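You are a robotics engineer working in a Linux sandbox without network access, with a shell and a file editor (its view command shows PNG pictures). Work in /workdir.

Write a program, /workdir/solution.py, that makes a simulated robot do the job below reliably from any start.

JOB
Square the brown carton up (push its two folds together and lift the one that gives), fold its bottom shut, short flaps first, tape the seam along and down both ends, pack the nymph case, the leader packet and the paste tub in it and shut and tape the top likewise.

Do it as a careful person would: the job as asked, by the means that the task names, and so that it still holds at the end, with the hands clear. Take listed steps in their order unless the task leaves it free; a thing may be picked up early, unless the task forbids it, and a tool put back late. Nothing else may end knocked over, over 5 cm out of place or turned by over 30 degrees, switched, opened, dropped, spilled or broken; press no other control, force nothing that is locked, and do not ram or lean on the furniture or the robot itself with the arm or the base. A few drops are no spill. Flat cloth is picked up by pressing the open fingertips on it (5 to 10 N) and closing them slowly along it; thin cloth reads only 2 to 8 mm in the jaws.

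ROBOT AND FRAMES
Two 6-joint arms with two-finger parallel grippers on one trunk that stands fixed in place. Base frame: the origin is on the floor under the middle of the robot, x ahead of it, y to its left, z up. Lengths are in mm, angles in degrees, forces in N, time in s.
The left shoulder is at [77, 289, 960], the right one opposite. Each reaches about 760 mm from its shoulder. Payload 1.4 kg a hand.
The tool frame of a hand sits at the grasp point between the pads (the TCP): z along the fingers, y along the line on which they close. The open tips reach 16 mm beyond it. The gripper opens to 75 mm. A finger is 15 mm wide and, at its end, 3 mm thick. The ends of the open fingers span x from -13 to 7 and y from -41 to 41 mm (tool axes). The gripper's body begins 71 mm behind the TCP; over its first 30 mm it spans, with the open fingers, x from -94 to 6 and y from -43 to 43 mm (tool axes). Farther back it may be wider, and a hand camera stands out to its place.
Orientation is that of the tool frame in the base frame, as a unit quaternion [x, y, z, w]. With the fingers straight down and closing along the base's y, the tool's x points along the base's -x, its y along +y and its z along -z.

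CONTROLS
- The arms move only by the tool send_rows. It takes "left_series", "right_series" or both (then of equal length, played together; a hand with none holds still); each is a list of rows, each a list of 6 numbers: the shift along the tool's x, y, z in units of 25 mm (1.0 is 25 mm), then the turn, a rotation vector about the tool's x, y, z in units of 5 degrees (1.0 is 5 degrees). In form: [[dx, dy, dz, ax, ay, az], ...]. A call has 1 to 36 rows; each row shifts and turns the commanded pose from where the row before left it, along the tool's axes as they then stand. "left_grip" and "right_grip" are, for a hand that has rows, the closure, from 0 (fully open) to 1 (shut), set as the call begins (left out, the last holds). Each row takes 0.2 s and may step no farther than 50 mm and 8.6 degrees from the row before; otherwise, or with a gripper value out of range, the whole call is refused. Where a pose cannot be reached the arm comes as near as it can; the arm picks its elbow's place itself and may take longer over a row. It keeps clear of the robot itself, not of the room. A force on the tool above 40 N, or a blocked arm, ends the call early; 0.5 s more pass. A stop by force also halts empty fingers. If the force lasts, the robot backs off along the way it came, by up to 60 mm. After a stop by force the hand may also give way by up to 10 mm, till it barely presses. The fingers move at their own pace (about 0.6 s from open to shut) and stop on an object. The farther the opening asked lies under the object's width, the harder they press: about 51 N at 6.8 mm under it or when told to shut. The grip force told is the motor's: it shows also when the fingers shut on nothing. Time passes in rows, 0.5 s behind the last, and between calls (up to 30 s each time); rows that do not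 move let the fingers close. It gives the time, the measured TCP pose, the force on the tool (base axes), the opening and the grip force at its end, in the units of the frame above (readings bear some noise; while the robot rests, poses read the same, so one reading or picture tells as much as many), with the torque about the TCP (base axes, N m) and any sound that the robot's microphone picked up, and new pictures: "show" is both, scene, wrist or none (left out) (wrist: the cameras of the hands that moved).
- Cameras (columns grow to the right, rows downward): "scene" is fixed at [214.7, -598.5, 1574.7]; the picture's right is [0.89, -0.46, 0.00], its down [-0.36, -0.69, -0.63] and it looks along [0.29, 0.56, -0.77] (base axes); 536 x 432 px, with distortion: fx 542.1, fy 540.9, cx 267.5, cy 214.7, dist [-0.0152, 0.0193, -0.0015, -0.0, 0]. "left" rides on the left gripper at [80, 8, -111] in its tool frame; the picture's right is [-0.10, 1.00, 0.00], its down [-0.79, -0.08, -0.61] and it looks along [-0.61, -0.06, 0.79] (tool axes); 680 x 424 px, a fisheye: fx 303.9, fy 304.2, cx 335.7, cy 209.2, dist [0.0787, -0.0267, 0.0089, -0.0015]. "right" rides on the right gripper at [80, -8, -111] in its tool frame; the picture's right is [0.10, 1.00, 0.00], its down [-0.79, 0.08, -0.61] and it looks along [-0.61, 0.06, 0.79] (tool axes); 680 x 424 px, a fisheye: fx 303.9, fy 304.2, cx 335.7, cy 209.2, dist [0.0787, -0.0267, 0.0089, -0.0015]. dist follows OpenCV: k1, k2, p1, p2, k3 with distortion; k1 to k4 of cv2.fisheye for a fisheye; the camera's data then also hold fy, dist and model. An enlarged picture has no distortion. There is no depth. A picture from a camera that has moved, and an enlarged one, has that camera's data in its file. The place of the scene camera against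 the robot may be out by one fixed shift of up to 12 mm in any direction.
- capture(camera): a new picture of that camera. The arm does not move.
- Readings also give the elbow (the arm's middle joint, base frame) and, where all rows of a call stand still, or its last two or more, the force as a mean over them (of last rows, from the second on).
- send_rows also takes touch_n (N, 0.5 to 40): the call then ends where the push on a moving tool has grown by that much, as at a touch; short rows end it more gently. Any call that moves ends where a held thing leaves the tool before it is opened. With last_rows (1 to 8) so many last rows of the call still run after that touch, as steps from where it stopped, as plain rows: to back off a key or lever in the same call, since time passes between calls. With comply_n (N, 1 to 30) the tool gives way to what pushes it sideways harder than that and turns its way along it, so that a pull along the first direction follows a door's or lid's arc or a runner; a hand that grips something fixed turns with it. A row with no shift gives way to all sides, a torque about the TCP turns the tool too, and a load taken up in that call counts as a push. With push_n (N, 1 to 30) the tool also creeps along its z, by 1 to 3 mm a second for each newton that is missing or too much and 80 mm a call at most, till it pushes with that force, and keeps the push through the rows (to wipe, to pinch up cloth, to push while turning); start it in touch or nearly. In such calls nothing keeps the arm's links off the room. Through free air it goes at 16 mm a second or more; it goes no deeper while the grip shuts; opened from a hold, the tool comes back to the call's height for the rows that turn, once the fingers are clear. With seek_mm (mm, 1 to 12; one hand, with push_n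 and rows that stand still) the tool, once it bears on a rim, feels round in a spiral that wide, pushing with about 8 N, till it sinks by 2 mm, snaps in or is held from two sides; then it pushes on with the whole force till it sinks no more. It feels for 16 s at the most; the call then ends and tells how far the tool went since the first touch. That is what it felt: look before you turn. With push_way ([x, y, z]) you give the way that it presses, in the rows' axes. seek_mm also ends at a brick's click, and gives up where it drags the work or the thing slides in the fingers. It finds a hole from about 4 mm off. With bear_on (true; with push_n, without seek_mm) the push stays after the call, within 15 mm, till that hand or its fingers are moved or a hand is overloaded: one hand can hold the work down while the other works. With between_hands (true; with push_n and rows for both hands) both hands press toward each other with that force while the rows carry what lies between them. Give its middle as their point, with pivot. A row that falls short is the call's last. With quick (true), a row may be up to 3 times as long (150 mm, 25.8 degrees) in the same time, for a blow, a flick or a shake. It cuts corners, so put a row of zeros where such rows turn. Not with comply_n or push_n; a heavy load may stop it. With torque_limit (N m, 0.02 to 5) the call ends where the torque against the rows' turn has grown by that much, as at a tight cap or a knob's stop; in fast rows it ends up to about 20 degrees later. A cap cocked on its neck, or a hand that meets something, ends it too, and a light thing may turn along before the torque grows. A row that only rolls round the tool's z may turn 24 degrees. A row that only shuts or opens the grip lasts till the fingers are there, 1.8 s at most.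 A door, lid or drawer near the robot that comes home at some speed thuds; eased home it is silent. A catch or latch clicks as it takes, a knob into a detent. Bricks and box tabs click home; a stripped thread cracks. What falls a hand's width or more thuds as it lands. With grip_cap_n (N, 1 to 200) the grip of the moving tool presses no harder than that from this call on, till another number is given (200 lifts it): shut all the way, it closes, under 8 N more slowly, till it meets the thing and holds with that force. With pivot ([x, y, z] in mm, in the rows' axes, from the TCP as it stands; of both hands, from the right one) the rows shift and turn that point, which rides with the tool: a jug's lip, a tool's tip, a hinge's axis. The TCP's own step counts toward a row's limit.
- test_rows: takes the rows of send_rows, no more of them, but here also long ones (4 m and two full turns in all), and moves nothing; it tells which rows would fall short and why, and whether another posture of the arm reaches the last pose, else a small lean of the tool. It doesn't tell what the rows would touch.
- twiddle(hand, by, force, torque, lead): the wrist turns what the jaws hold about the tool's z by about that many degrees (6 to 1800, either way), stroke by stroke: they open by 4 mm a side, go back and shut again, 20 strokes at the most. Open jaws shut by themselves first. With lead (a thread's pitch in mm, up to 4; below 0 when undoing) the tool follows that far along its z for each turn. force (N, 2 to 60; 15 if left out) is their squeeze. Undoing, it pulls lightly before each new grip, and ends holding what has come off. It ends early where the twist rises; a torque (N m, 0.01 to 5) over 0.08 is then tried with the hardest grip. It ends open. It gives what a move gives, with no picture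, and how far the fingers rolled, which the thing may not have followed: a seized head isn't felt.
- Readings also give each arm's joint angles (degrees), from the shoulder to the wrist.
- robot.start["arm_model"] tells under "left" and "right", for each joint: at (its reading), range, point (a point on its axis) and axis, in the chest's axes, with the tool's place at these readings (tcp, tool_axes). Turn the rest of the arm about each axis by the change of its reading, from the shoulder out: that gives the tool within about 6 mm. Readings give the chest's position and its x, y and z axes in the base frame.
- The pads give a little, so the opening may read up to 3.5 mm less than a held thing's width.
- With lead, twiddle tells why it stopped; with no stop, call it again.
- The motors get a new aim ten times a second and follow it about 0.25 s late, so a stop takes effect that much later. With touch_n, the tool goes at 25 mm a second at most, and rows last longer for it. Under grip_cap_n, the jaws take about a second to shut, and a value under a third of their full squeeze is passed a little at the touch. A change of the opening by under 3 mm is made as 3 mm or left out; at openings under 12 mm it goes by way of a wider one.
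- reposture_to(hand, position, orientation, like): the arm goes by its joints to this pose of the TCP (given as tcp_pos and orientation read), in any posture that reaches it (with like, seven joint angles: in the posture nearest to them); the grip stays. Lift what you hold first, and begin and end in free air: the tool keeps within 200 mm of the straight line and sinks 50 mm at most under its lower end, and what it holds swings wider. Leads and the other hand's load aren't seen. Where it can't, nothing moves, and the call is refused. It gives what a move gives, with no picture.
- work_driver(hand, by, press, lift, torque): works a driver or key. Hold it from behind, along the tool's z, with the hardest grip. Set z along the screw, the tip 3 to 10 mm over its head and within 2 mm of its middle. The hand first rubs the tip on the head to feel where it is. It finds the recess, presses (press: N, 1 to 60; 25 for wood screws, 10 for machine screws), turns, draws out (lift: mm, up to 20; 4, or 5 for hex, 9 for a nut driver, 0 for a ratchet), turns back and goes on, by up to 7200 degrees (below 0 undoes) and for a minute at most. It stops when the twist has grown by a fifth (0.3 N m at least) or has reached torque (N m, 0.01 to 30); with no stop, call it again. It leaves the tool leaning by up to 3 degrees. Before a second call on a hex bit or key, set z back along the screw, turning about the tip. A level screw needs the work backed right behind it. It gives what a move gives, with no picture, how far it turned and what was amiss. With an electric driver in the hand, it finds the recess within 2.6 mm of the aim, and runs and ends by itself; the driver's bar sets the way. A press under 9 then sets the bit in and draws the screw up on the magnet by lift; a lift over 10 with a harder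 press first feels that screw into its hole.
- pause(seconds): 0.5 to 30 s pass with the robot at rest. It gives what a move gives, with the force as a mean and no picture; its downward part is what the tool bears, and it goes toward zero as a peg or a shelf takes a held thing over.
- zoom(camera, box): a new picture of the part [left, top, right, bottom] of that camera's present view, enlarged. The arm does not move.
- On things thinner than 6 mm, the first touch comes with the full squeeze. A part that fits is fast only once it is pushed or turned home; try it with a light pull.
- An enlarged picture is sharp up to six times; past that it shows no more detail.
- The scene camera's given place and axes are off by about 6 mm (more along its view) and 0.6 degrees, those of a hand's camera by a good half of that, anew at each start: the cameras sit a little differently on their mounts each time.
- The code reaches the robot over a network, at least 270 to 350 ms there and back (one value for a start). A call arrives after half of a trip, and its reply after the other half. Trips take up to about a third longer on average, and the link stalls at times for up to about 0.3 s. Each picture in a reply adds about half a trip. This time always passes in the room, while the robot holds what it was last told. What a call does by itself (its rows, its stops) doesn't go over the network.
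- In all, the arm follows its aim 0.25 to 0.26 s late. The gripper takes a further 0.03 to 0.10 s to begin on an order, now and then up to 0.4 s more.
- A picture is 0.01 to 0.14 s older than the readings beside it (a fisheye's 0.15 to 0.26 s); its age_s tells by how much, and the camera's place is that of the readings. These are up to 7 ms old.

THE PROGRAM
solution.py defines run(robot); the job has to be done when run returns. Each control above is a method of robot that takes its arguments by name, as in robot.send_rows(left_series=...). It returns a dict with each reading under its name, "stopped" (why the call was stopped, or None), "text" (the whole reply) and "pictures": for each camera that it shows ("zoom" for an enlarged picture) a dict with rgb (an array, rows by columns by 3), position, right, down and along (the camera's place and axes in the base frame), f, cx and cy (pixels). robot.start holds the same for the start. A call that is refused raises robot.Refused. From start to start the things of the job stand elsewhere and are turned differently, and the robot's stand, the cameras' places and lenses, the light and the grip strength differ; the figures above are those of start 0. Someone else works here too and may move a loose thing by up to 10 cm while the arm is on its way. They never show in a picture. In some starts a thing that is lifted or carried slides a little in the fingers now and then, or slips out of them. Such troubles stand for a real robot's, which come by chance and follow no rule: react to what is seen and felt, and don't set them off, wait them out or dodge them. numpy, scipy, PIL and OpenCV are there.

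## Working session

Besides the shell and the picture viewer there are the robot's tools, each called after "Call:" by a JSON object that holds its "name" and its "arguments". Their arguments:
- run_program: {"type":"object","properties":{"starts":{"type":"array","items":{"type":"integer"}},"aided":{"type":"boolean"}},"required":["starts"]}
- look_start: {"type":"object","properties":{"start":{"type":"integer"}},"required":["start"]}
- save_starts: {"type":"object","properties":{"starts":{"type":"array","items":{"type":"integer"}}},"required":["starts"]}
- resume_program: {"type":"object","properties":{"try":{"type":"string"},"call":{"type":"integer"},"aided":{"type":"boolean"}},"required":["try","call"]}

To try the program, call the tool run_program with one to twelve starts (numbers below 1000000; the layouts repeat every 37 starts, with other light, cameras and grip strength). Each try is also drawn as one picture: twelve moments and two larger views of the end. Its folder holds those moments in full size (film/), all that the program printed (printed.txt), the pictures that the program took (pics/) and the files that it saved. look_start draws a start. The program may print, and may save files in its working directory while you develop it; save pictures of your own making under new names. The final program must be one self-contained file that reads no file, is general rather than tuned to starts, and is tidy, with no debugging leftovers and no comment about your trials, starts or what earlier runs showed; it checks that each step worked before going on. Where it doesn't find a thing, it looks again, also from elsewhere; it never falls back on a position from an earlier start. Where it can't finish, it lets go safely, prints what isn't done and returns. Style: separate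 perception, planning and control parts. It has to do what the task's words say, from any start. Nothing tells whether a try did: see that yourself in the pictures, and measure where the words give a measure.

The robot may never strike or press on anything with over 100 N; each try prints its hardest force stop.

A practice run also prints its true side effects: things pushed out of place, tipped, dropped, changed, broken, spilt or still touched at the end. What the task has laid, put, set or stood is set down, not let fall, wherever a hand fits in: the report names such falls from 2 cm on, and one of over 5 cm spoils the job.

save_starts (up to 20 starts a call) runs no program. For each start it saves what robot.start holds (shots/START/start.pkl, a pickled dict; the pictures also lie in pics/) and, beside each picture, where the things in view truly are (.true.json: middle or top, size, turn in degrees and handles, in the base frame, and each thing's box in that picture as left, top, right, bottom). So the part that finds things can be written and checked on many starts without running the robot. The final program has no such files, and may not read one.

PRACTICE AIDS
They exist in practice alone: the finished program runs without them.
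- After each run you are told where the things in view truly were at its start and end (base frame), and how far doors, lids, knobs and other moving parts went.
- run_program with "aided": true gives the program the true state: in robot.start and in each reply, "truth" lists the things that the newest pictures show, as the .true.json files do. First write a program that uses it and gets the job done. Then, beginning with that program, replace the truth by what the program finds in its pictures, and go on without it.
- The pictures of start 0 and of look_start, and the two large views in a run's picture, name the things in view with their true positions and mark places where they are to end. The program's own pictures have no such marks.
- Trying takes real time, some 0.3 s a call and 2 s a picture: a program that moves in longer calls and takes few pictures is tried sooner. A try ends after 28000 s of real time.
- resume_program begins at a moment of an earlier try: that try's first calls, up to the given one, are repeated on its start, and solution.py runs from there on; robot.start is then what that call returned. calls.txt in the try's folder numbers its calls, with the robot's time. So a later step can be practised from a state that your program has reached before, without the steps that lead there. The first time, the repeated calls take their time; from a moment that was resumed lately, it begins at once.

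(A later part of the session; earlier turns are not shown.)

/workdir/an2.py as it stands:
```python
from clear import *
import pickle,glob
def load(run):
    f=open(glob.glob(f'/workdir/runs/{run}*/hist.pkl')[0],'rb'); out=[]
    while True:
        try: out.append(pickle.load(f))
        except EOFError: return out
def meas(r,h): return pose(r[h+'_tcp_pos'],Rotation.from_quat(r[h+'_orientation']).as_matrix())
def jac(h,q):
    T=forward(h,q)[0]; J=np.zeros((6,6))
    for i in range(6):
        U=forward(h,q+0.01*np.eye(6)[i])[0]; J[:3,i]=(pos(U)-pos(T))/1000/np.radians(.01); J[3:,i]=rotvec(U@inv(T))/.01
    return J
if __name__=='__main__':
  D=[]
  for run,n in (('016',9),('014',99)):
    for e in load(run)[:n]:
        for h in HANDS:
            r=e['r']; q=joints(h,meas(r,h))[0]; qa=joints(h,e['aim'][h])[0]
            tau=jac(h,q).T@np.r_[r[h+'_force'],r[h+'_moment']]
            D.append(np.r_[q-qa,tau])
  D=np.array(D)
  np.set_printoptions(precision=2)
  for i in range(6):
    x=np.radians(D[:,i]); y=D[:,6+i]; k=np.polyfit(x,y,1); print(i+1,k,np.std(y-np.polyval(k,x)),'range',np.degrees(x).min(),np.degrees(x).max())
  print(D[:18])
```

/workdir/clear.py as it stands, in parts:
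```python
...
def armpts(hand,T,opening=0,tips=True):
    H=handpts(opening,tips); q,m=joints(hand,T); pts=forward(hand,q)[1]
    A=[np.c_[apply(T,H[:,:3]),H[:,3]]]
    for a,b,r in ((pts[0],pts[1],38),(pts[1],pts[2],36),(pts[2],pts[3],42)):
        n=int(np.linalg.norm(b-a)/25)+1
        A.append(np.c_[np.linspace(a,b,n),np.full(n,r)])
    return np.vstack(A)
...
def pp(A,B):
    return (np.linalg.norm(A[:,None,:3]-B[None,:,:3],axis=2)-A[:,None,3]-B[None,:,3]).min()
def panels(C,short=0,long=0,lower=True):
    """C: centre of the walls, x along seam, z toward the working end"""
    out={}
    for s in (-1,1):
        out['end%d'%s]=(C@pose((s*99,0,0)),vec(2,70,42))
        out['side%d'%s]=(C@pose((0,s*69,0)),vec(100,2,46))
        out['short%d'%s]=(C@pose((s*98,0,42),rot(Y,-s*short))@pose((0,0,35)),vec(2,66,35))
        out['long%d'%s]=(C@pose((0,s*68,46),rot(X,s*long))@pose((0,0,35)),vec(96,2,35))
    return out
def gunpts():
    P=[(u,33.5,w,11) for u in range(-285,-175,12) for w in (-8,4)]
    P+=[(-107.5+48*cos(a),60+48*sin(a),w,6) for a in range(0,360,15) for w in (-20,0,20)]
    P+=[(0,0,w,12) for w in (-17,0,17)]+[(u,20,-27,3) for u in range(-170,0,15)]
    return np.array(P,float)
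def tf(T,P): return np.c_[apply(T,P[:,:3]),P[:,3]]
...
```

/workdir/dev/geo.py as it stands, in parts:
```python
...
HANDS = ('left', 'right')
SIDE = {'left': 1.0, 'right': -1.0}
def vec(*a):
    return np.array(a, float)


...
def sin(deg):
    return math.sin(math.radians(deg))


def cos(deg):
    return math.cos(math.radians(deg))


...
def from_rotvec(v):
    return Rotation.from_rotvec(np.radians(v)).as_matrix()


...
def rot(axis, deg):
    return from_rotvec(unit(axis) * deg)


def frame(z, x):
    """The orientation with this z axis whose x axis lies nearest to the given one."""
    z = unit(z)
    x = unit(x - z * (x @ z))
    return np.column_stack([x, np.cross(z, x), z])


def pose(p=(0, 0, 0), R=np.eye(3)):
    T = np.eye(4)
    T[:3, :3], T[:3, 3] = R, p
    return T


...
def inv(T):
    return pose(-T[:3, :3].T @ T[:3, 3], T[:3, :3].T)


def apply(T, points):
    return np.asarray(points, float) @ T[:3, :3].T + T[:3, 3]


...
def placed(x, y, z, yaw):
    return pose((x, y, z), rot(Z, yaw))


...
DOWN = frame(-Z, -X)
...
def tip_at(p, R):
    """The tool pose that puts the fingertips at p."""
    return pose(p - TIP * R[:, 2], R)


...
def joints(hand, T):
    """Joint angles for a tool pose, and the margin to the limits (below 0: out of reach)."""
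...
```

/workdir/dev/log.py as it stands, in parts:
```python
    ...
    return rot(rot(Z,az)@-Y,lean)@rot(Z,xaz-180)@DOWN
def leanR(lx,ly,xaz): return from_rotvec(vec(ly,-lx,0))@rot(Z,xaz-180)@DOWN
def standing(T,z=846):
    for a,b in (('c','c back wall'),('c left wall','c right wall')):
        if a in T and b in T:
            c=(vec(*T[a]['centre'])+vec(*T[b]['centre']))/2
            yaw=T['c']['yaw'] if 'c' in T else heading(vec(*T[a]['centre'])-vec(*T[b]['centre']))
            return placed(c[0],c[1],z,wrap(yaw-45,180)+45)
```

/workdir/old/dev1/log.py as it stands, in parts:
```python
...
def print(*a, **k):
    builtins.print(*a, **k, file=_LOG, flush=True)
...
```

```bash
cd /workdir; python3 - <<'EOF'
from an2 import *
for e in load('018'):
    if e['r']['stopped']: print(e['r']['stopped'])
EOF
cat > k5.py <<'EOF'
from clear import *
def clampT(h,gam,d,flip):
    s=SIDE[h]; n=vec(-s,0,0)      # frame K: x along the seam, y toward robot, z up
    dv=vec(0,-cos(d),-sin(d)); z=cos(gam)*dv+sin(gam)*n
    x=(sin(gam)*dv-cos(gam)*n)*flip
    return tip_at(vec(s*100,0,0),frame(z,x))
for flip in (1,-1):
  for gam in (35,50,65,75):
    for d0 in (0,15,30,45):
        row=[]
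        for x,y,phi in ((370,0,90),(370,50,97),(455,0,90),(455,50,96),(455,100,102),(370,50,70),(455,50,70)):
            m=min(joints(h,placed(x,y,z,phi)@clampT(h,gam,d0+a,flip))[1] for h in HANDS for a,z in ((0,846),(30,880),(60,865),(90,800)))
            row.append(m)
        print(flip,gam,d0,' '.join('%4.0f'%m for m in row))
EOF
python3 k5.py
```

```text
stopped in row 1 (left hand): the arm was blocked (arm near the other arm); the commanded pose is now the measured one
1 35 0  -54  -68  -31  -40  -49  -47  -23
1 35 15  -24  -40   -4  -12  -19  -10  -17
1 35 30    8   -0   -3  -26  -66   -8  -56
1 35 45   -1  -25  -43  -78 -118  -37 -103
1 50 0  -56  -72  -30  -39  -48  -41  -27
1 50 15  -32  -51   -7  -15  -22  -17  -22
1 50 30    6   -4   11  -10  -42  -11  -56
1 50 45   10   -1  -24  -50  -91  -39  -97
1 65 0  -49  -64  -24  -32  -39  -51  -37
1 65 15  -29  -43   -4  -11  -16  -46  -38
1 65 30    0   -9   20   14  -16  -40  -57
1 65 45   15    7   -6  -19  -60  -44  -88
1 75 0  -41  -54  -18  -26  -32  -54  -51
1 75 15  -24  -34   -1   -6  -10  -55  -57
1 75 30   -1   -7   11   11    5  -52  -59
1 75 45   10    9    8   -5  -36  -55  -82
-1 35 0  -51  -66  -26  -34  -41  -49  -31
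-1 35 15  -25  -41   -2   -9  -15  -26  -19
-1 35 30    9    1    9   -4  -31  -26  -46
-1 35 45    8   -1  -24  -34  -74  -32  -84
-1 50 0  -40  -52  -17  -24  -30  -54  -31
-1 50 15  -17  -28    4   -2   -7  -37  -26
-1 50 30   10    3   19   10  -11  -35  -43
-1 50 45   18   10   -4  -24  -44  -36  -70
-1 65 0  -27  -36   -7  -13  -18  -49  -31
-1 65 15   -8  -15   11    6    3  -46  -41
-1 65 30   13    9   22   21    8  -57  -50
-1 65 45   21   18    9   -1  -20  -55  -61
-1 75 0  -19  -27   -1   -6  -11  -45  -66
-1 75 15   -3   -7   13   11   10  -59  -55
-1 75 30   12   12   12   12   12  -50  -55
-1 75 45   11   11   12   11   -3  -59  -55
```

```bash
cd /workdir; python3 - <<'EOF'
from an2 import *
H=load('018')
for i in (15,16,17,18,21,32):
    t=H[i]['r']['text']; print(i+1, [l for l in t.split('\n') if not l.startswith(('left','right','chest','clock','stops so'))], 'dist %.0f'%pp(armpts('left',meas(H[i]['r'],'left')),armpts('right',meas(H[i]['r'],'right'))))
print(H[17]['r'].keys())
EOF
```

```text
16 [] dist 28
17 ['stopped in row 1 (left hand): the arm was blocked (arm near the other arm); the commanded pose is now the measured one'] dist 28
18 [] dist 27
19 [] dist 37
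22 [] dist 33
33 [] dist 59
dict_keys(['stopped', 'text', 'clock', 'left_tcp_pos', 'left_orientation', 'left_force', 'left_moment', 'left_gripper_width', 'left_grip_force', 'left_joint angles', 'left_elbow', 'left hand out of reach, approached as far as the arm can', 'right_tcp_pos', 'right_orientation', 'right_force', 'right_moment', 'right_gripper_width', 'right_grip_force', 'right_joint angles', 'right_elbow', "left joints allow a turn about the tool's z of", "right joints allow a turn about the tool's z of", 'chest position', 'chest axes', 'stops so far', 'truth'])
```

```bash
cd /workdir; python3 - <<'EOF'
from an2 import *
for run in ('016','018'):
  H=load(run)
  for i,e in enumerate(H):
    ks=[(k,v) for k,v in e['r'].items() if not k.endswith(('_pos','_orientation','_force','_moment','_width','angles','_elbow','z of','position','axes','so far','truth','text','clock','stopped'))]
    if ks: print(run,i+1,ks)
H=load('018')
for i in (16,17,18):
  A,B=armpts('left',meas(H[i]['r'],'left')),armpts('right',meas(H[i]['r'],'right'))
  D=np.linalg.norm(A[:,None,:3]-B[None,:,:3],axis=2)-A[:,None,3]-B[None,:,3]; a,b=np.unravel_index(D.argmin(),D.shape)
  print(apply(inv(meas(H[i]['r'],'left')),A[a,:3]),apply(inv(meas(H[i]['r'],'right')),B[b,:3]),D.min(), pp(armpts('left',H[i]['aim']['left']),armpts('right',H[i]['aim']['right'])))
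EOF
```

```text
016 10 [('stopped in row 2 (right hand)', 'the force on the tool passed its limit at 45 N (the readings are from after the stop); the commanded pose is now the measured one')]
016 12 [('left hand out of reach, approached as far as the arm can', 'row 8 (row 8: the arm would meet the other arm; short by 6.0 mm and 0.0 degrees)')]
016 13 [('right hand out of reach, approached as far as the arm can', 'row 8 (row 8: joint 4 at its end (1 is at the shoulder); short by 9.0 mm and 2.0 degrees)')]
018 10 [('left_mean force', [0.66, 0.39, -0.07]), ('right_mean force', [-2.41, -1.58, -0.56])]
018 17 [('stopped in row 1 (left hand)', 'the arm was blocked (arm near the other arm); the commanded pose is now the measured one')]
018 18 [('left hand out of reach, approached as far as the arm can', 'row 1 (row 1: the arm would meet the other arm; short by 8.0 mm and 1.0 degrees)')]
018 22 [('left hand out of reach, approached as far as the arm can', 'row 4 (row 4: the arm would meet the other arm; short by 10.0 mm and 3.0 degrees)'), ('right hand out of reach, approached as far as the arm can', 'row 4 (row 4: the arm would meet the other arm; short by 13.0 mm and 1.0 degrees)')]
018 26 [('left hand out of reach, approached as far as the arm can', 'row 5 (row 5: the arm would meet the other arm; short by 7.0 mm and 2.0 degrees)')]
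018 33 [('left hand out of reach, approached as far as the arm can', 'row 10 (row 10: joint 4 at its end (1 is at the shoulder); short by 15.0 mm and 0.0 degrees)')]
018 34 [('left hand out of reach, approached as far as the arm can', 'row 10 (row 10: joint 4 at its end (1 is at the shoulder); short by 11.0 mm and 2.0 degrees)')]
[-94. -43. -71.] [-77.3  43.  -71. ] 28.031971605233228 28.031971605233228
[-77.3 -43.  -71. ] [-60.7  43.  -71. ] 26.505686745798382 12.159821635896447
[-27.3 -43.  -71. ] [-27.3  43.  -71. ] 37.251336244277695 27.77995704350492
```

```bash
cd /workdir
python3 - <<'EOF'
s=open('/workdir/clear.py').read()
s=s.replace("s*99,0,0","s*102,0,0").replace("0,s*69,0","0,s*72,0").replace("s*98,0,42","s*102,0,42").replace("0,s*68,46","0,s*72,46").replace("vec(2,66,35)","vec(2,68,35)").replace("vec(96,2,35)","vec(98,2,35)")
s+='''
def leanR(lx,ly,xaz): return from_rotvec(vec(ly,-lx,0))@rot(Z,xaz-180)@DOWN
def gunT(s,z,al):
    u=-(cos(al)*X+sin(al)*Z); v=-sin(al)*X+cos(al)*Z
    return pose((s,0,z),np.column_stack([u,v,np.cross(u,v)]))
def gunG(lam,gu=-195): return pose((gu,33.5,-3),rot(Y,-lam)@DOWN@rot(Z,180))
'''
open('/workdir/clear.py','w').write(s)
EOF
cat > k6.py <<'EOF'
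from clear import *
import itertools
GP=gunpts()
def stroke(a0=92,a1=45): return [(-135,5,a0),(-116,5,a0),(-112,61,a0),(-80,61,a0),(0,61,70),(108,61,a1),(116,0,a1),(130,0,70)]
for phi in (35,45,55,65):
  for x,y in ((370,50),(455,50),(455,120)):
    out=[]
    for lam in (0,15,30):
      ml=min(joints('left',placed(x,y,z,phi)@gunT(*k)@gunG(lam))[1] for z in (846,780) for k in stroke())
      if ml<5: continue
      LP={z:[(armpts('left',placed(x,y,z,phi)@gunT(*k)@gunG(lam),22),tf(placed(x,y,z,phi)@gunT(*k),GP)) for k in stroke()[:4:3]+stroke()[2:3]] for z in (846,780)}
      for sh,lx,ly,xaz in itertools.product((20,50,80),(0,15,30,45),(0,15,30,45),(180,)):
        T={z:placed(x,y,z,phi)@tip_at(vec(sh,0,50),leanR(lx,ly,xaz)) for z in (846,780)}
        mr=min(joints('right',A)[1] for A in T.values())
        if mr<5: continue
        P={z:armpts('right',T[z],25) for z in T}
        dh=min(pp(P[z],a) for z in T for a,b in LP[z]); dg=min(pp(P[z],b) for z in T for a,b in LP[z])
        out.append((min(ml,mr,dh-30,dg-10)-ly*.2,ml,mr,dh,dg,lam,sh,lx,ly))
    out.sort(reverse=True)
    print(phi,x,y,' | '.join('ml%.0f mr%.0f dh%.0f dg%.0f lam%d s%d lx%d ly%d'%o[1:] for o in out[:2]))
EOF
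time python3 k6.py
cat > k7.py <<'EOF'
from clear import *
def clampT(h,gam,d,flip):
    s=SIDE[h]; n=vec(0,-s,0)
    dv=vec(cos(d),0,-sin(d)); z=cos(gam)*dv+sin(gam)*n
    x=(sin(gam)*dv-cos(gam)*n)*flip
    return tip_at(vec(0,s*74,0),frame(z,x))
for phi in (30,45):
 for sense in (1,-1):
  for h in HANDS:
    out=[]
    for flip in (1,-1):
      for gam in (20,35,50,65,80):
        for d0 in range(-30,150,15):
            row=[min(joints(h,placed(x,y,z,phi)@clampT(h,gam,d0+(a if sense>0 else 90-a),flip))[1] for a,z in ((0,846),(30,890),(60,890),(90,834))) for x,y in ((370,50),(455,50),(455,120))]
            out.append((min(row[:2]),flip,gam,d0,row))
    out.sort(reverse=True); print(phi,sense,h,[(o[1:4],np.round(o[4])) for o in out[:3]])
EOF
python3 k7.py
```

```text
35 370 50 ml20 mr44 dh67 dg40 lam15 s80 lx30 ly45 | ml20 mr44 dh68 dg31 lam15 s50 lx30 ly45
35 455 50 ml22 mr23 dh52 dg31 lam0 s50 lx30 ly45 | ml22 mr41 dh55 dg27 lam0 s20 lx30 ly45
35 455 120 ml12 mr24 dh73 dg27 lam0 s20 lx30 ly45 | ml12 mr28 dh70 dg18 lam0 s80 lx45 ly45
45 370 50 ml19 mr39 dh44 dg27 lam0 s20 lx30 ly45 | ml26 mr39 dh43 dg27 lam15 s20 lx30 ly45
45 455 50 ml23 mr34 dh33 dg15 lam0 s20 lx45 ly45 | ml27 mr34 dh32 dg15 lam15 s20 lx45 ly45
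45 455 120 ml20 mr29 dh41 dg16 lam15 s50 lx45 ly45 | ml18 mr29 dh42 dg16 lam0 s50 lx45 ly45
55 370 50 ml12 mr31 dh21 dg15 lam0 s20 lx45 ly45 | ml32 mr31 dh19 dg15 lam15 s20 lx45 ly45
55 455 50 ml23 mr28 dh10 dg3 lam0 s20 lx45 ly45 | ml34 mr28 dh9 dg3 lam15 s20 lx45 ly45
55 455 120 ml22 mr22 dh21 dg10 lam0 s20 lx45 ly45 | ml26 mr22 dh20 dg10 lam15 s20 lx45 ly45
65 370 50 ml6 mr26 dh-4 dg-11 lam0 s20 lx45 ly45 | ml28 mr26 dh-4 dg-11 lam15 s20 lx45 ly45
65 455 50 ml16 mr37 dh-25 dg-42 lam0 s20 lx45 ly30 | ml42 mr37 dh-32 dg-16 lam15 s20 lx30 ly0
65 455 120 ml18 mr9 dh-20 dg-27 lam0 s20 lx45 ly30 | ml33 mr9 dh-22 dg-27 lam15 s20 lx45 ly30
30 1 left [((1, 20, 30), array([31., 23., 18.])), ((1, 35, 45), array([19., 27., 14.])), ((1, 20, 15), array([17., 28., 13.]))]
30 1 right [((-1, 35, 0), array([-14.,  -8., -27.])), ((-1, 50, 0), array([ -4., -21., -34.])), ((1, 50, 0), array([-21.,  -9., -28.]))]
30 -1 left [((1, 20, 30), array([31., 21., 16.])), ((1, 35, 45), array([18., 25., 12.])), ((1, 20, 15), array([17., 28., 10.]))]
30 -1 right [((-1, 35, 0), array([-16.,  -9., -29.])), ((-1, 50, 0), array([ -6., -22., -34.])), ((1, 50, 0), array([-23., -12., -31.]))]
45 1 left [((1, 35, 45), array([31., 34., 27.])), ((1, 20, 45), array([40., 30., 20.])), ((1, 35, 30), array([27., 36., 23.]))]
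45 1 right [((1, 20, 0), array([-23., -29., -65.])), ((-1, 35, -15), array([-30., -27., -46.])), ((-1, 20, -15), array([-34., -18., -21.]))]
45 -1 left [((1, 35, 45), array([30., 34., 26.])), ((1, 20, 45), array([40., 28., 18.])), ((1, 35, 30), array([27., 36., 23.]))]
45 -1 right [((-1, 35, -15), array([-31., -28., -48.])), ((1, 20, 0), array([-25., -32., -67.])), ((-1, 20, -15), array([-35., -18., -23.]))]
real	0m18.956s
user	0m15.341s
sys	0m3.762s
```

```bash
cd /workdir; ls; ls dev; ls runs
```

```text
__pycache__
an1.py
an2.py
clear.py
dev
hs.py
k1.py
k2.py
k3.py
k4.py
k5.py
k6.py
k7.py
kin_test.py
kin_test2.py
layouts.py
lg.sh
mk.sh
montage.py
old
ortho.py
pics
runs
shots
solution.py
start0
tab.py
tab2.py
view
base.py
geo.py
log.py
mot.py
rig.py
sq.py
x.py
003_start2
004_start2
005_start2
006_start2
007_start10
008_start10
009_start16
010_start20
011_start20
012_start20
013_start20
014_start20
015_start20
016_start20
017_start20
018_start20
```

```bash
cd /workdir; cat dev/geo.py; cat dev/rig.py; cat dev/log.py; cat dev/x.py; cat mk.sh lg.sh
```

```text
import math

import cv2
import numpy as np
from scipy.optimize import least_squares
from scipy.spatial.transform import Rotation

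# ---------------------------------------------------------------- geometry
# Poses are 4 x 4 matrices; lengths are in mm and angles in degrees.

X, Y, Z = np.eye(3)
HANDS = ('left', 'right')
SIDE = {'left': 1.0, 'right': -1.0}


def vec(*a):
    return np.array(a, float)


def unit(v):
    return np.asarray(v, float) / np.linalg.norm(v)


def sin(deg):
    return math.sin(math.radians(deg))


def cos(deg):
    return math.cos(math.radians(deg))


def wrap(deg, period=360.0):
    return (deg + period / 2) % period - period / 2


def heading(v):
    return math.degrees(math.atan2(v[1], v[0]))


def from_rotvec(v):
    return Rotation.from_rotvec(np.radians(v)).as_matrix()


def rotvec(R):
    return np.degrees(Rotation.from_matrix(R[:3, :3]).as_rotvec())


def rot(axis, deg):
    return from_rotvec(unit(axis) * deg)


def frame(z, x):
    """The orientation with this z axis whose x axis lies nearest to the given one."""
    z = unit(z)
    x = unit(x - z * (x @ z))
    return np.column_stack([x, np.cross(z, x), z])


def pose(p=(0, 0, 0), R=np.eye(3)):
    T = np.eye(4)
    T[:3, :3], T[:3, 3] = R, p
    return T


def pos(T):
    return T[:3, 3].copy()


def inv(T):
    return pose(-T[:3, :3].T @ T[:3, 3], T[:3, :3].T)


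def apply(T, points):
    return np.asarray(points, float) @ T[:3, :3].T + T[:3, 3]


def shifted(T, v):
    return pose(pos(T) + v, T[:3, :3])


def placed(x, y, z, yaw):
    return pose((x, y, z), rot(Z, yaw))


def blend(A, B, t):
    turn = rotvec(A[:3, :3].T @ B[:3, :3])
    return pose(pos(A) + t * (pos(B) - pos(A)), A[:3, :3] @ from_rotvec(t * turn))


def gap(A, B):
    """Distance and angle between two poses."""
    return np.linalg.norm(pos(A) - pos(B)), np.linalg.norm(rotvec(A[:3, :3].T @ B[:3, :3]))


DOWN = frame(-Z, -X)
TIP = 16.0


def tip_at(p, R):
    """The tool pose that puts the fingertips at p."""
    return pose(p - TIP * R[:, 2], R)


def tip_of(T):
    return apply(T, (0, 0, TIP))


# ---------------------------------------------------------------- arm model

LIMITS = np.array([[-148, 173], [-88, 118], [2, 175], [-88, 88], [2, 178], [-118, 118]], float)
STIFFNESS = vec(300, 250, 250, 13, 13, 7)        # N m per radian
UPPER_ARM, FOREARM = 264.0, math.hypot(245, 60)
WRIST = vec(-44.0, 0, -166.3)                    # in the tool frame


def shoulder(hand):
    return vec(60, 300 * SIDE[hand], 960)


def joints(hand, T):
    """Joint angles for a tool pose, and the margin to the limits (below 0: out of reach)."""
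    s = SIDE[hand]
    w = apply(T, WRIST) - shoulder(hand)
    azimuth = heading(w)
    R = rot(Z, -azimuth) @ T[:3, :3]
    yaw = math.degrees(math.asin(np.clip(R[1, 2], -1, 1)))
    pitch = wrap(math.degrees(math.atan2(-R[2, 2], R[0, 2])) - 90) + 90
    r = math.hypot(w[0], w[1]) - 20 - 74 * cos(pitch)
    h = w[2] + 74 * sin(pitch)
    d, a, b = math.hypot(r, h), UPPER_ARM, FOREARM
    elbow = math.acos(np.clip((a * a + b * b - d * d) / (2 * a * b), -1, 1))
    lift = math.atan2(h, r) + math.acos(np.clip((a * a + d * d - b * b) / (2 * a * d), -1, 1))
    q2 = 90 - math.degrees(lift)
    q3 = 180 - math.degrees(elbow - math.atan2(60, 245))
    roll = heading((rot(Y, pitch) @ rot(Z, yaw) @ frame(X, -Z)).T @ R[:, 0])
    q = vec(-s * azimuth, q2, q3, pitch - q2 - q3 + 90, 90 + s * yaw, -s * roll)
    return q, min(np.min(q - LIMITS[:, 0]), np.min(LIMITS[:, 1] - q), a + b - d)


def forward(hand, q):
    """Tool pose for these joint angles, and the joints' centres from shoulder to wrist."""
    s = SIDE[hand]
    R = rot(Z, -s * q[0])
    points = [shoulder(hand) + R @ vec(20, 0, 0)]
    for angle, link in ((q[1], (0, 0, 264)), (q[2] - 90, (245, 0, 60)), (q[3], (74, 0, 0))):
        R = R @ rot(Y, angle)
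        points.append(points[-1] + R @ vec(*link))
    R = R @ rot(Z, s * (q[4] - 90)) @ rot(X, -s * q[5]) @ frame(X, -Z)
    return pose(points[-1] - R @ WRIST, R), points


def pressing(hand, T, push, at=None):
    """The command with which the soft arm stands at T and pushes with that force at a point."""
    q, _ = joints(hand, T)
    here = forward(hand, q)[0]
    point = apply(inv(T), tip_of(T) if at is None else at)
    torque = np.zeros(6)
    for i in range(6):
        moved = forward(hand, q + 0.01 * np.eye(6)[i])[0]
        torque[i] = (apply(moved, point) - apply(here, point)) @ push / 1000 / math.radians(0.01)
    return forward(hand, q + np.degrees(torque / STIFFNESS))[0] @ inv(here) @ T

# ---------------------------------------------------------------- control: moving the arms

class Rig:
    """Moves the arms along paths of absolute poses and keeps track of what they were told."""

    def __init__(self, robot):
        self.robot = robot
        self.last = robot.start
        self.aim = {h: self.pose(h) for h in HANDS}
        self.lead = {h: np.zeros(6) for h in HANDS}

    def pose(self, hand):
        R = Rotation.from_quat(self.last[hand + '_orientation']).as_matrix()
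        return pose(self.last[hand + '_tcp_pos'], R)

    def force(self, hand):
        return vec(*self.last[hand + '_force'])

    def width(self, hand):
        return self.last[hand + '_gripper_width']

    def send(self, paths, grips=None, **options):
        """Plays one row for each pose; returns why it stopped, if it did."""
        args = {h + '_grip': float(g) for h, g in (grips or {}).items()}
        for hand, path in paths.items():
            steps = [inv(A) @ B for A, B in zip([self.aim[hand]] + path, path)]
            args[hand + '_series'] = [np.r_[pos(S) / 25, rotvec(S) / 5].tolist() for S in steps]
        lag = {h: pos(self.pose(h)) - pos(self.aim[h]) for h in paths}
        self.last = self.robot.send_rows(**args, **options)
        for hand, path in paths.items():
            if 'is now the measured one' in (self.last['stopped'] or ''):
                self.aim[hand] = self.pose(hand)
            elif self.last['stopped']:
                path = [self.aim[hand]] + path
                fine = [blend(A, B, t) for A, B in zip(path, path[1:]) for t in np.linspace(0, 1, 11)]
                here = shifted(self.pose(hand), -lag[hand])
                self.aim[hand] = min(fine, key=lambda T: np.hypot(*gap(T, here)))
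            else:
                self.aim[hand] = path[-1]
        trace(self, paths)  #DEV
        return self.last['stopped']

    def follow(self, paths, grips=None, step=35.0, turn=8.0, **options):
        """Moves the hands together through their lists of poses."""
        rows = {h: [] for h in paths}
        before = {h: self.aim[h] for h in paths}
        for k in range(max(map(len, paths.values()))):
            goal = {h: path[min(k, len(path) - 1)] for h, path in paths.items()}
            gaps = [gap(before[h], goal[h]) for h in paths]
            n = max(1, math.ceil(max(max(d / step, a / turn) for d, a in gaps)))
            for h in paths:
                rows[h] += [blend(before[h], goal[h], (i + 1) / n) for i in range(n)]
            before = goal
        count = len(next(iter(rows.values())))
        show = options.pop('show', 'none')
        for i in range(0, count, 36):
            part = {h: r[i:i + 36] for h, r in rows.items()}
            stopped = self.send(part, grips, show=show if i + 36 >= count else 'none', **options)
            if stopped:
                return stopped
        return None

    def move(self, goals, grips=None, **options):
        return self.follow({h: [T] for h, T in goals.items()}, grips, **options)

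    def go(self, hand, *path, grip=None, **options):
        return self.follow({hand: list(path)}, None if grip is None else {hand: grip}, **options)

    def nudge(self, hand, v, **options):
        return self.go(hand, shifted(self.aim[hand], v), **options)

    def corrected(self, hand, T):
        """The command that should bring the hand to T, given how it now stands off its command."""
        here, aim = self.pose(hand), self.aim[hand]
        return pose(pos(T) + pos(aim) - pos(here), T[:3, :3] @ here[:3, :3].T @ aim[:3, :3])

    def settle(self, goals, within=2.0, tries=2):
        """Takes out the sag of the soft joints, by the readings."""
        for _ in range(tries):
            off = [h for h, T in goals.items() if np.hypot(*gap(self.pose(h), T)) > within]
            if off:
                self.move({h: blend(self.aim[h], self.corrected(h, goals[h]), 0.9) for h in off})

    def track(self, paths, gain=0.8, effort=1.0, step=15.0):
        """Goes through the poses call by call; each command leads by what the load has cost so far."""
        most = effort * vec(1.0, 2.5, 2.5, 12, 10, 8)
        for k in range(max(map(len, paths.values()))):
            aims = {}
            for h, path in paths.items():
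                goal = path[min(k, len(path) - 1)]
                lead = joints(h, self.aim[h])[0] - joints(h, self.pose(h))[0]
                self.lead[h] += gain * (np.clip(lead, -most, most) - self.lead[h])
                aims[h] = forward(h, joints(h, goal)[0] + self.lead[h])[0]
            stopped = self.move(aims, step=step)
            if stopped:
                return stopped
        return None

    def touch(self, hand, v, newtons=3.0):
        """Moves by v at most, till the hand meets something."""
        return bool(self.nudge(hand, v, step=10, touch_n=newtons))

    def grip(self, hand, closure, **options):
        self.send({hand: [self.aim[hand]]}, {hand: closure}, **options)
        return self.width(hand)

import builtins, pickle
np.set_printoptions(precision=1, suppress=True, linewidth=200)
_LOG = open('log.txt', 'w')
_HIST = open('hist.pkl', 'wb')
def log(*a):
    builtins.print(*a, file=_LOG, flush=True)
def I(v): return ','.join(str(int(round(x))) for x in v)
_N = [0]
def trace(g, hands):
    _N[0] += 1
    r = g.last
    pickle.dump(dict(aim=dict(g.aim), r={k: v for k, v in r.items() if k != 'pictures'}), _HIST); _HIST.flush()
    s = ''
    for h in hands:
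        P, A = g.pose(h), g.aim[h]
        s += f" {h[0]} {I(pos(P))} d{I(pos(P)-pos(A))} r{I(rotvec(P@inv(A)))} F{I(g.force(h))} w{g.width(h):.0f} m{joints(h,A)[1]:.0f}"
    st = str(r['stopped'] or '')
    if 'changed by as much' in st: st = 'touch' + ('M' if 'measured' in st else '')
    extra = [l for l in r['text'].split('\n') if any(k in l for k in ('sound', 'heard', 'fell short', 'falls short'))]
    log(f"#{_N[0]} t{r['clock']:.0f}{s} {st[:90]} {' '.join(extra)[:150]}")
def truth(r):
    return {t['name'].replace('brown carton', 'c').replace(' flap', '').replace('bottom', 'b').replace('top', 't'): t for t in r.get('truth', [])}
def tr(r, tag=''):
    T = truth(r); s = []
    f = lambda n: (f"{T[n]['now']:.0f}" if n in T else '-')
    s.append('walls ' + '/'.join(f('c ' + w + ' wall') for w in ('left', 'right', 'back')))
    for e in 'bt': s.append(e + ' l/r/f/b ' + '/'.join(f(f'c {w} {e}') for w in ('left', 'right', 'front', 'back')))
    for n in ('c', 'red tape gun'):
        if n in T: t = T[n]; s.append(f"{n[-3:]}={I(t['centre'])} y{t['yaw']:.0f} t{t.get('tilt')}")
    for n in T:
        if 'tape' in n and n != 'red tape gun': s.append(str(T[n]))
    log('   T', tag, ' | '.join(s))
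    return T
def snap(g, tag='', cam='scene'):
    r = g.robot.capture(camera=cam); return tr(r, tag)

def aimR(az,lean,xaz):
    return rot(rot(Z,az)@-Y,lean)@rot(Z,xaz-180)@DOWN
def leanR(lx,ly,xaz): return from_rotvec(vec(ly,-lx,0))@rot(Z,xaz-180)@DOWN
def standing(T,z=846):
    for a,b in (('c','c back wall'),('c left wall','c right wall')):
        if a in T and b in T:
            c=(vec(*T[a]['centre'])+vec(*T[b]['centre']))/2
            yaw=T['c']['yaw'] if 'c' in T else heading(vec(*T[a]['centre'])-vec(*T[b]['centre']))
            return placed(c[0],c[1],z,wrap(yaw-45,180)+45)
def lying_frame(T):
    c=T['c']; yaw=c['yaw']+180; w=T.get('c left wall',{'now':87})['now']
    l=rot(Z,yaw)@X; a=np.cross(l,Z)
    return pose(vec(*c['centre'])+68*Z+l*70*cos(w)*-1,np.column_stack([l,-Z,-a]))
def run(robot):
    g=Rig(robot)
    g.move({'left':shifted(g.aim['left'],vec(0,40,130)),'right':shifted(g.aim['right'],vec(0,-40,80))})
    g.move({'left':pose((250,420,1000),DOWN),'right':pose((300,-150,1000),DOWN)})
    T=snap(g); L=lying_frame(T)
    G=pose((-30,-68,84),frame(vec(1,0,-1),vec(-1,0,-1)))
    hinge=pose((0,-68,46))
    bent=lambda b: hinge@pose(R=rot(X,b))@inv(hinge)
    G0=pose(pos(G),rot(X,15)@G[:3,:3])
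    back=pose((0,0,-70))
    g.go('right',shifted(L@G0@back,vec(0,0,60)),L@G0@back,grip=0.2)
    g.go('right',L@G0,step=20); g.settle({'right':L@G0}); 
    g.go('right',L@bent(15)@G,grip=1,step=5); snap(g)
    C=placed(420,60,846,45)
    up=shifted(L,vec(0,10,50))
    g.go('right',up@bent(15)@G,step=10); snap(g)
    path=[blend(up,shifted(C,vec(0,0,25)),t)@bent(15-15*t)@G for t in np.linspace(0,1,8)]
    g.go('right',*path,step=20,turn=5); snap(g)
    g.go('right',C@G,step=8)
    g.grip('right',0.5); g.go('right',g.aim['right']@pose((0,0,-120))); T=snap(g)
    C=standing(T); log(pos(C))
    RS={'right':leanR(12,0,90),'left':leanR(8,-12,88)}; off={'right':25,'left':25}
    def short(h,a,r=52):
        d=r*sin(a)-5*cos(a); z=r*cos(a)+5*sin(a)
        return C@tip_at(vec(SIDE[h]*(98-d),off[h],42+z),RS[h])
    g.move({h:shifted(short(h,-20),vec(0,0,50)) for h in HANDS},{'left':1,'right':1})
    g.move({h:short(h,-20) for h in HANDS},step=15); snap(g)
    for a in (10,35,60,85,110,130,140):
        g.track({h:[short(h,a)] for h in HANDS}); snap(g,a)
    for k in range(3):
        g.follow({h:[short(h,a) for a in (110,80,55)] for h in HANDS},step=15); snap(g,'out')
        g.track({h:[short(h,a) for a in (100,130,140)] for h in HANDS}); snap(g,'in')
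    g.follow({h:[short(h,a) for a in (110,80,55)]+[shifted(short(h,55),vec(0,0,70))] for h in HANDS},step=15)
    g.move({'left':pose((250,420,1000),DOWN),'right':pose((300,-150,1000),DOWN)}); T=snap(g); log(pos(standing(T)))
#!/bin/bash
cd /workdir; for f in "$@"; do cat dev/$f.py; echo; done > solution.py; python3 -m py_compile solution.py
#!/bin/bash
d=$(ls -d /workdir/runs/* | tail -1); [ -n "$1" ] && d=$(ls -d /workdir/runs/$1*)
sed 's/STOP stopped in row/STOP row/; s/the force on the tool changed by as much as was asked.*/touch/; s/\[ */[/g; s/  */ /g' $d/log.txt | cut -c1-${W:-220}
```

View /workdir/start0/pics/000_scene.png

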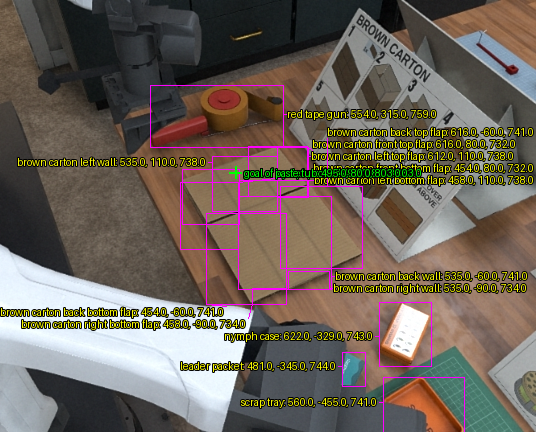

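```bash
cd /workdir; cat clear.py; cat layouts.py | head -40; ls runs/013_start20 runs/013_start20/pics | head -60; cat shots/20/*scene*.true.json | head -c 3500
```

```text
"""offline clearance model"""
import sys; sys.path.insert(0,'/workdir/dev')
from geo import *
np.set_printoptions(precision=1, suppress=True, linewidth=200)
def boxpts(lo,hi,d=12):
    ax=[np.linspace(a,b,max(2,int((b-a)/d)+1)) for a,b in zip(lo,hi)]
    G=np.stack(np.meshgrid(*ax,indexing='ij'),-1).reshape(-1,3)
    on=((G==lo)|(G==hi)).any(1); return G[on]
def handpts(opening=0,tips=True):
    P=[]
    for z,x0,th in [(16,-10,3),(6,-18,5),(-4,-27,8),(-14,-38,11),(-24,-50,14),(-34,-64,17),(-44,-94,20),(-56,-94,22),(-70,-94,22)]:
        if not tips and z>-10: continue
        for x in np.linspace(x0,6,max(2,int((6-x0)/12)+1)):
            for s in (-1,1): P+= [(x,s*(opening/2+th),z,0),(x,s*opening/2,z,0)]
    P+=[(*p,0) for p in boxpts(vec(-94,-43,-101),vec(6,43,-71),15)]
    P+=[(-44,0,z,32) for z in (-115,-135,-155)]+[(-44,0,-170,42)]
    P+=[(x,0,-113,6) for x in range(-10,80,10)]+[(82,0,-113,16)]
    return np.array(P,float)
def armpts(hand,T,opening=0,tips=True):
    H=handpts(opening,tips); q,m=joints(hand,T); pts=forward(hand,q)[1]
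    A=[np.c_[apply(T,H[:,:3]),H[:,3]]]
    for a,b,r in ((pts[0],pts[1],38),(pts[1],pts[2],36),(pts[2],pts[3],42)):
        n=int(np.linalg.norm(b-a)/25)+1
        A.append(np.c_[np.linspace(a,b,n),np.full(n,r)])
    return np.vstack(A)
def boxdist(P,B,half):
    q=np.abs(apply(inv(B),P[:,:3]))-half
    return (np.linalg.norm(np.maximum(q,0),axis=1)+np.minimum(q.max(1),0)-P[:,3]).min()
def pp(A,B):
    return (np.linalg.norm(A[:,None,:3]-B[None,:,:3],axis=2)-A[:,None,3]-B[None,:,3]).min()
def panels(C,short=0,long=0,lower=True):
    """C: centre of the walls, x along seam, z toward the working end"""
    out={}
    for s in (-1,1):
        out['end%d'%s]=(C@pose((s*102,0,0)),vec(2,70,42))
        out['side%d'%s]=(C@pose((0,s*72,0)),vec(100,2,46))
        out['short%d'%s]=(C@pose((s*102,0,42),rot(Y,-s*short))@pose((0,0,35)),vec(2,68,35))
        out['long%d'%s]=(C@pose((0,s*72,46),rot(X,s*long))@pose((0,0,35)),vec(98,2,35))
    return out
def gunpts():
    P=[(u,33.5,w,11) for u in range(-285,-175,12) for w in (-8,4)]
    P+=[(-107.5+48*cos(a),60+48*sin(a),w,6) for a in range(0,360,15) for w in (-20,0,20)]
    P+=[(0,0,w,12) for w in (-17,0,17)]+[(u,20,-27,3) for u in range(-170,0,15)]
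    return np.array(P,float)
def tf(T,P): return np.c_[apply(T,P[:,:3]),P[:,3]]
def aimR(az,lean,xaz):
    """fingers lean by `lean` from straight down toward azimuth az; camera side toward azimuth xaz"""
    return rot(rot(Z,az)@-Y,lean)@rot(Z,xaz-180)@DOWN

def leanR(lx,ly,xaz): return from_rotvec(vec(ly,-lx,0))@rot(Z,xaz-180)@DOWN
def gunT(s,z,al):
    u=-(cos(al)*X+sin(al)*Z); v=-sin(al)*X+cos(al)*Z
    return pose((s,0,z),np.column_stack([u,v,np.cross(u,v)]))
def gunG(lam,gu=-195): return pose((gu,33.5,-3),rot(Y,-lam)@DOWN@rot(Z,180))
import json,glob,numpy as np
def layout(s):
    T={}
    for f in sorted(glob.glob(f'/workdir/shots/{s}/pics/*.true.json')):
        for t in json.load(open(f))['things']: T.setdefault(t['name'],t)
    return T
if __name__=='__main__':
  for s in range(37):
    T=layout(s)
    def f(n):
        if n not in T: return '       -      '
        t=T[n]; return '%4d,%4d,%4d'%(t['centre'][0],t['centre'][1],t.get('yaw',0))
    print('%2d'%s,'|'.join(f(n) for n in ('brown carton','red tape gun','nymph case','leader packet','paste tub','scrap tray','carton leaflet')))
runs/013_start20:
calls.txt
film
film.png
hist.pkl
log.txt
pics
printed.txt
solution.py

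runs/013_start20/pics:
056_scene.json
056_scene.png
059_left.json
059_left.png
064_left.json
064_left.png
068_left.json
068_left.png
070_left.json
070_left.png
070_scene.json
070_scene.png
071_left.json
071_left.png
072_left.json
072_left.png
072_scene.json
072_scene.png
073_left.json
073_left.png
073_scene.json
073_scene.png
074_left.json
074_left.png
074_scene.json
074_scene.png
075_left.json
075_left.png
075_scene.json
075_scene.pngcat: 'shots/20/*scene*.true.json': No such file or directory
```

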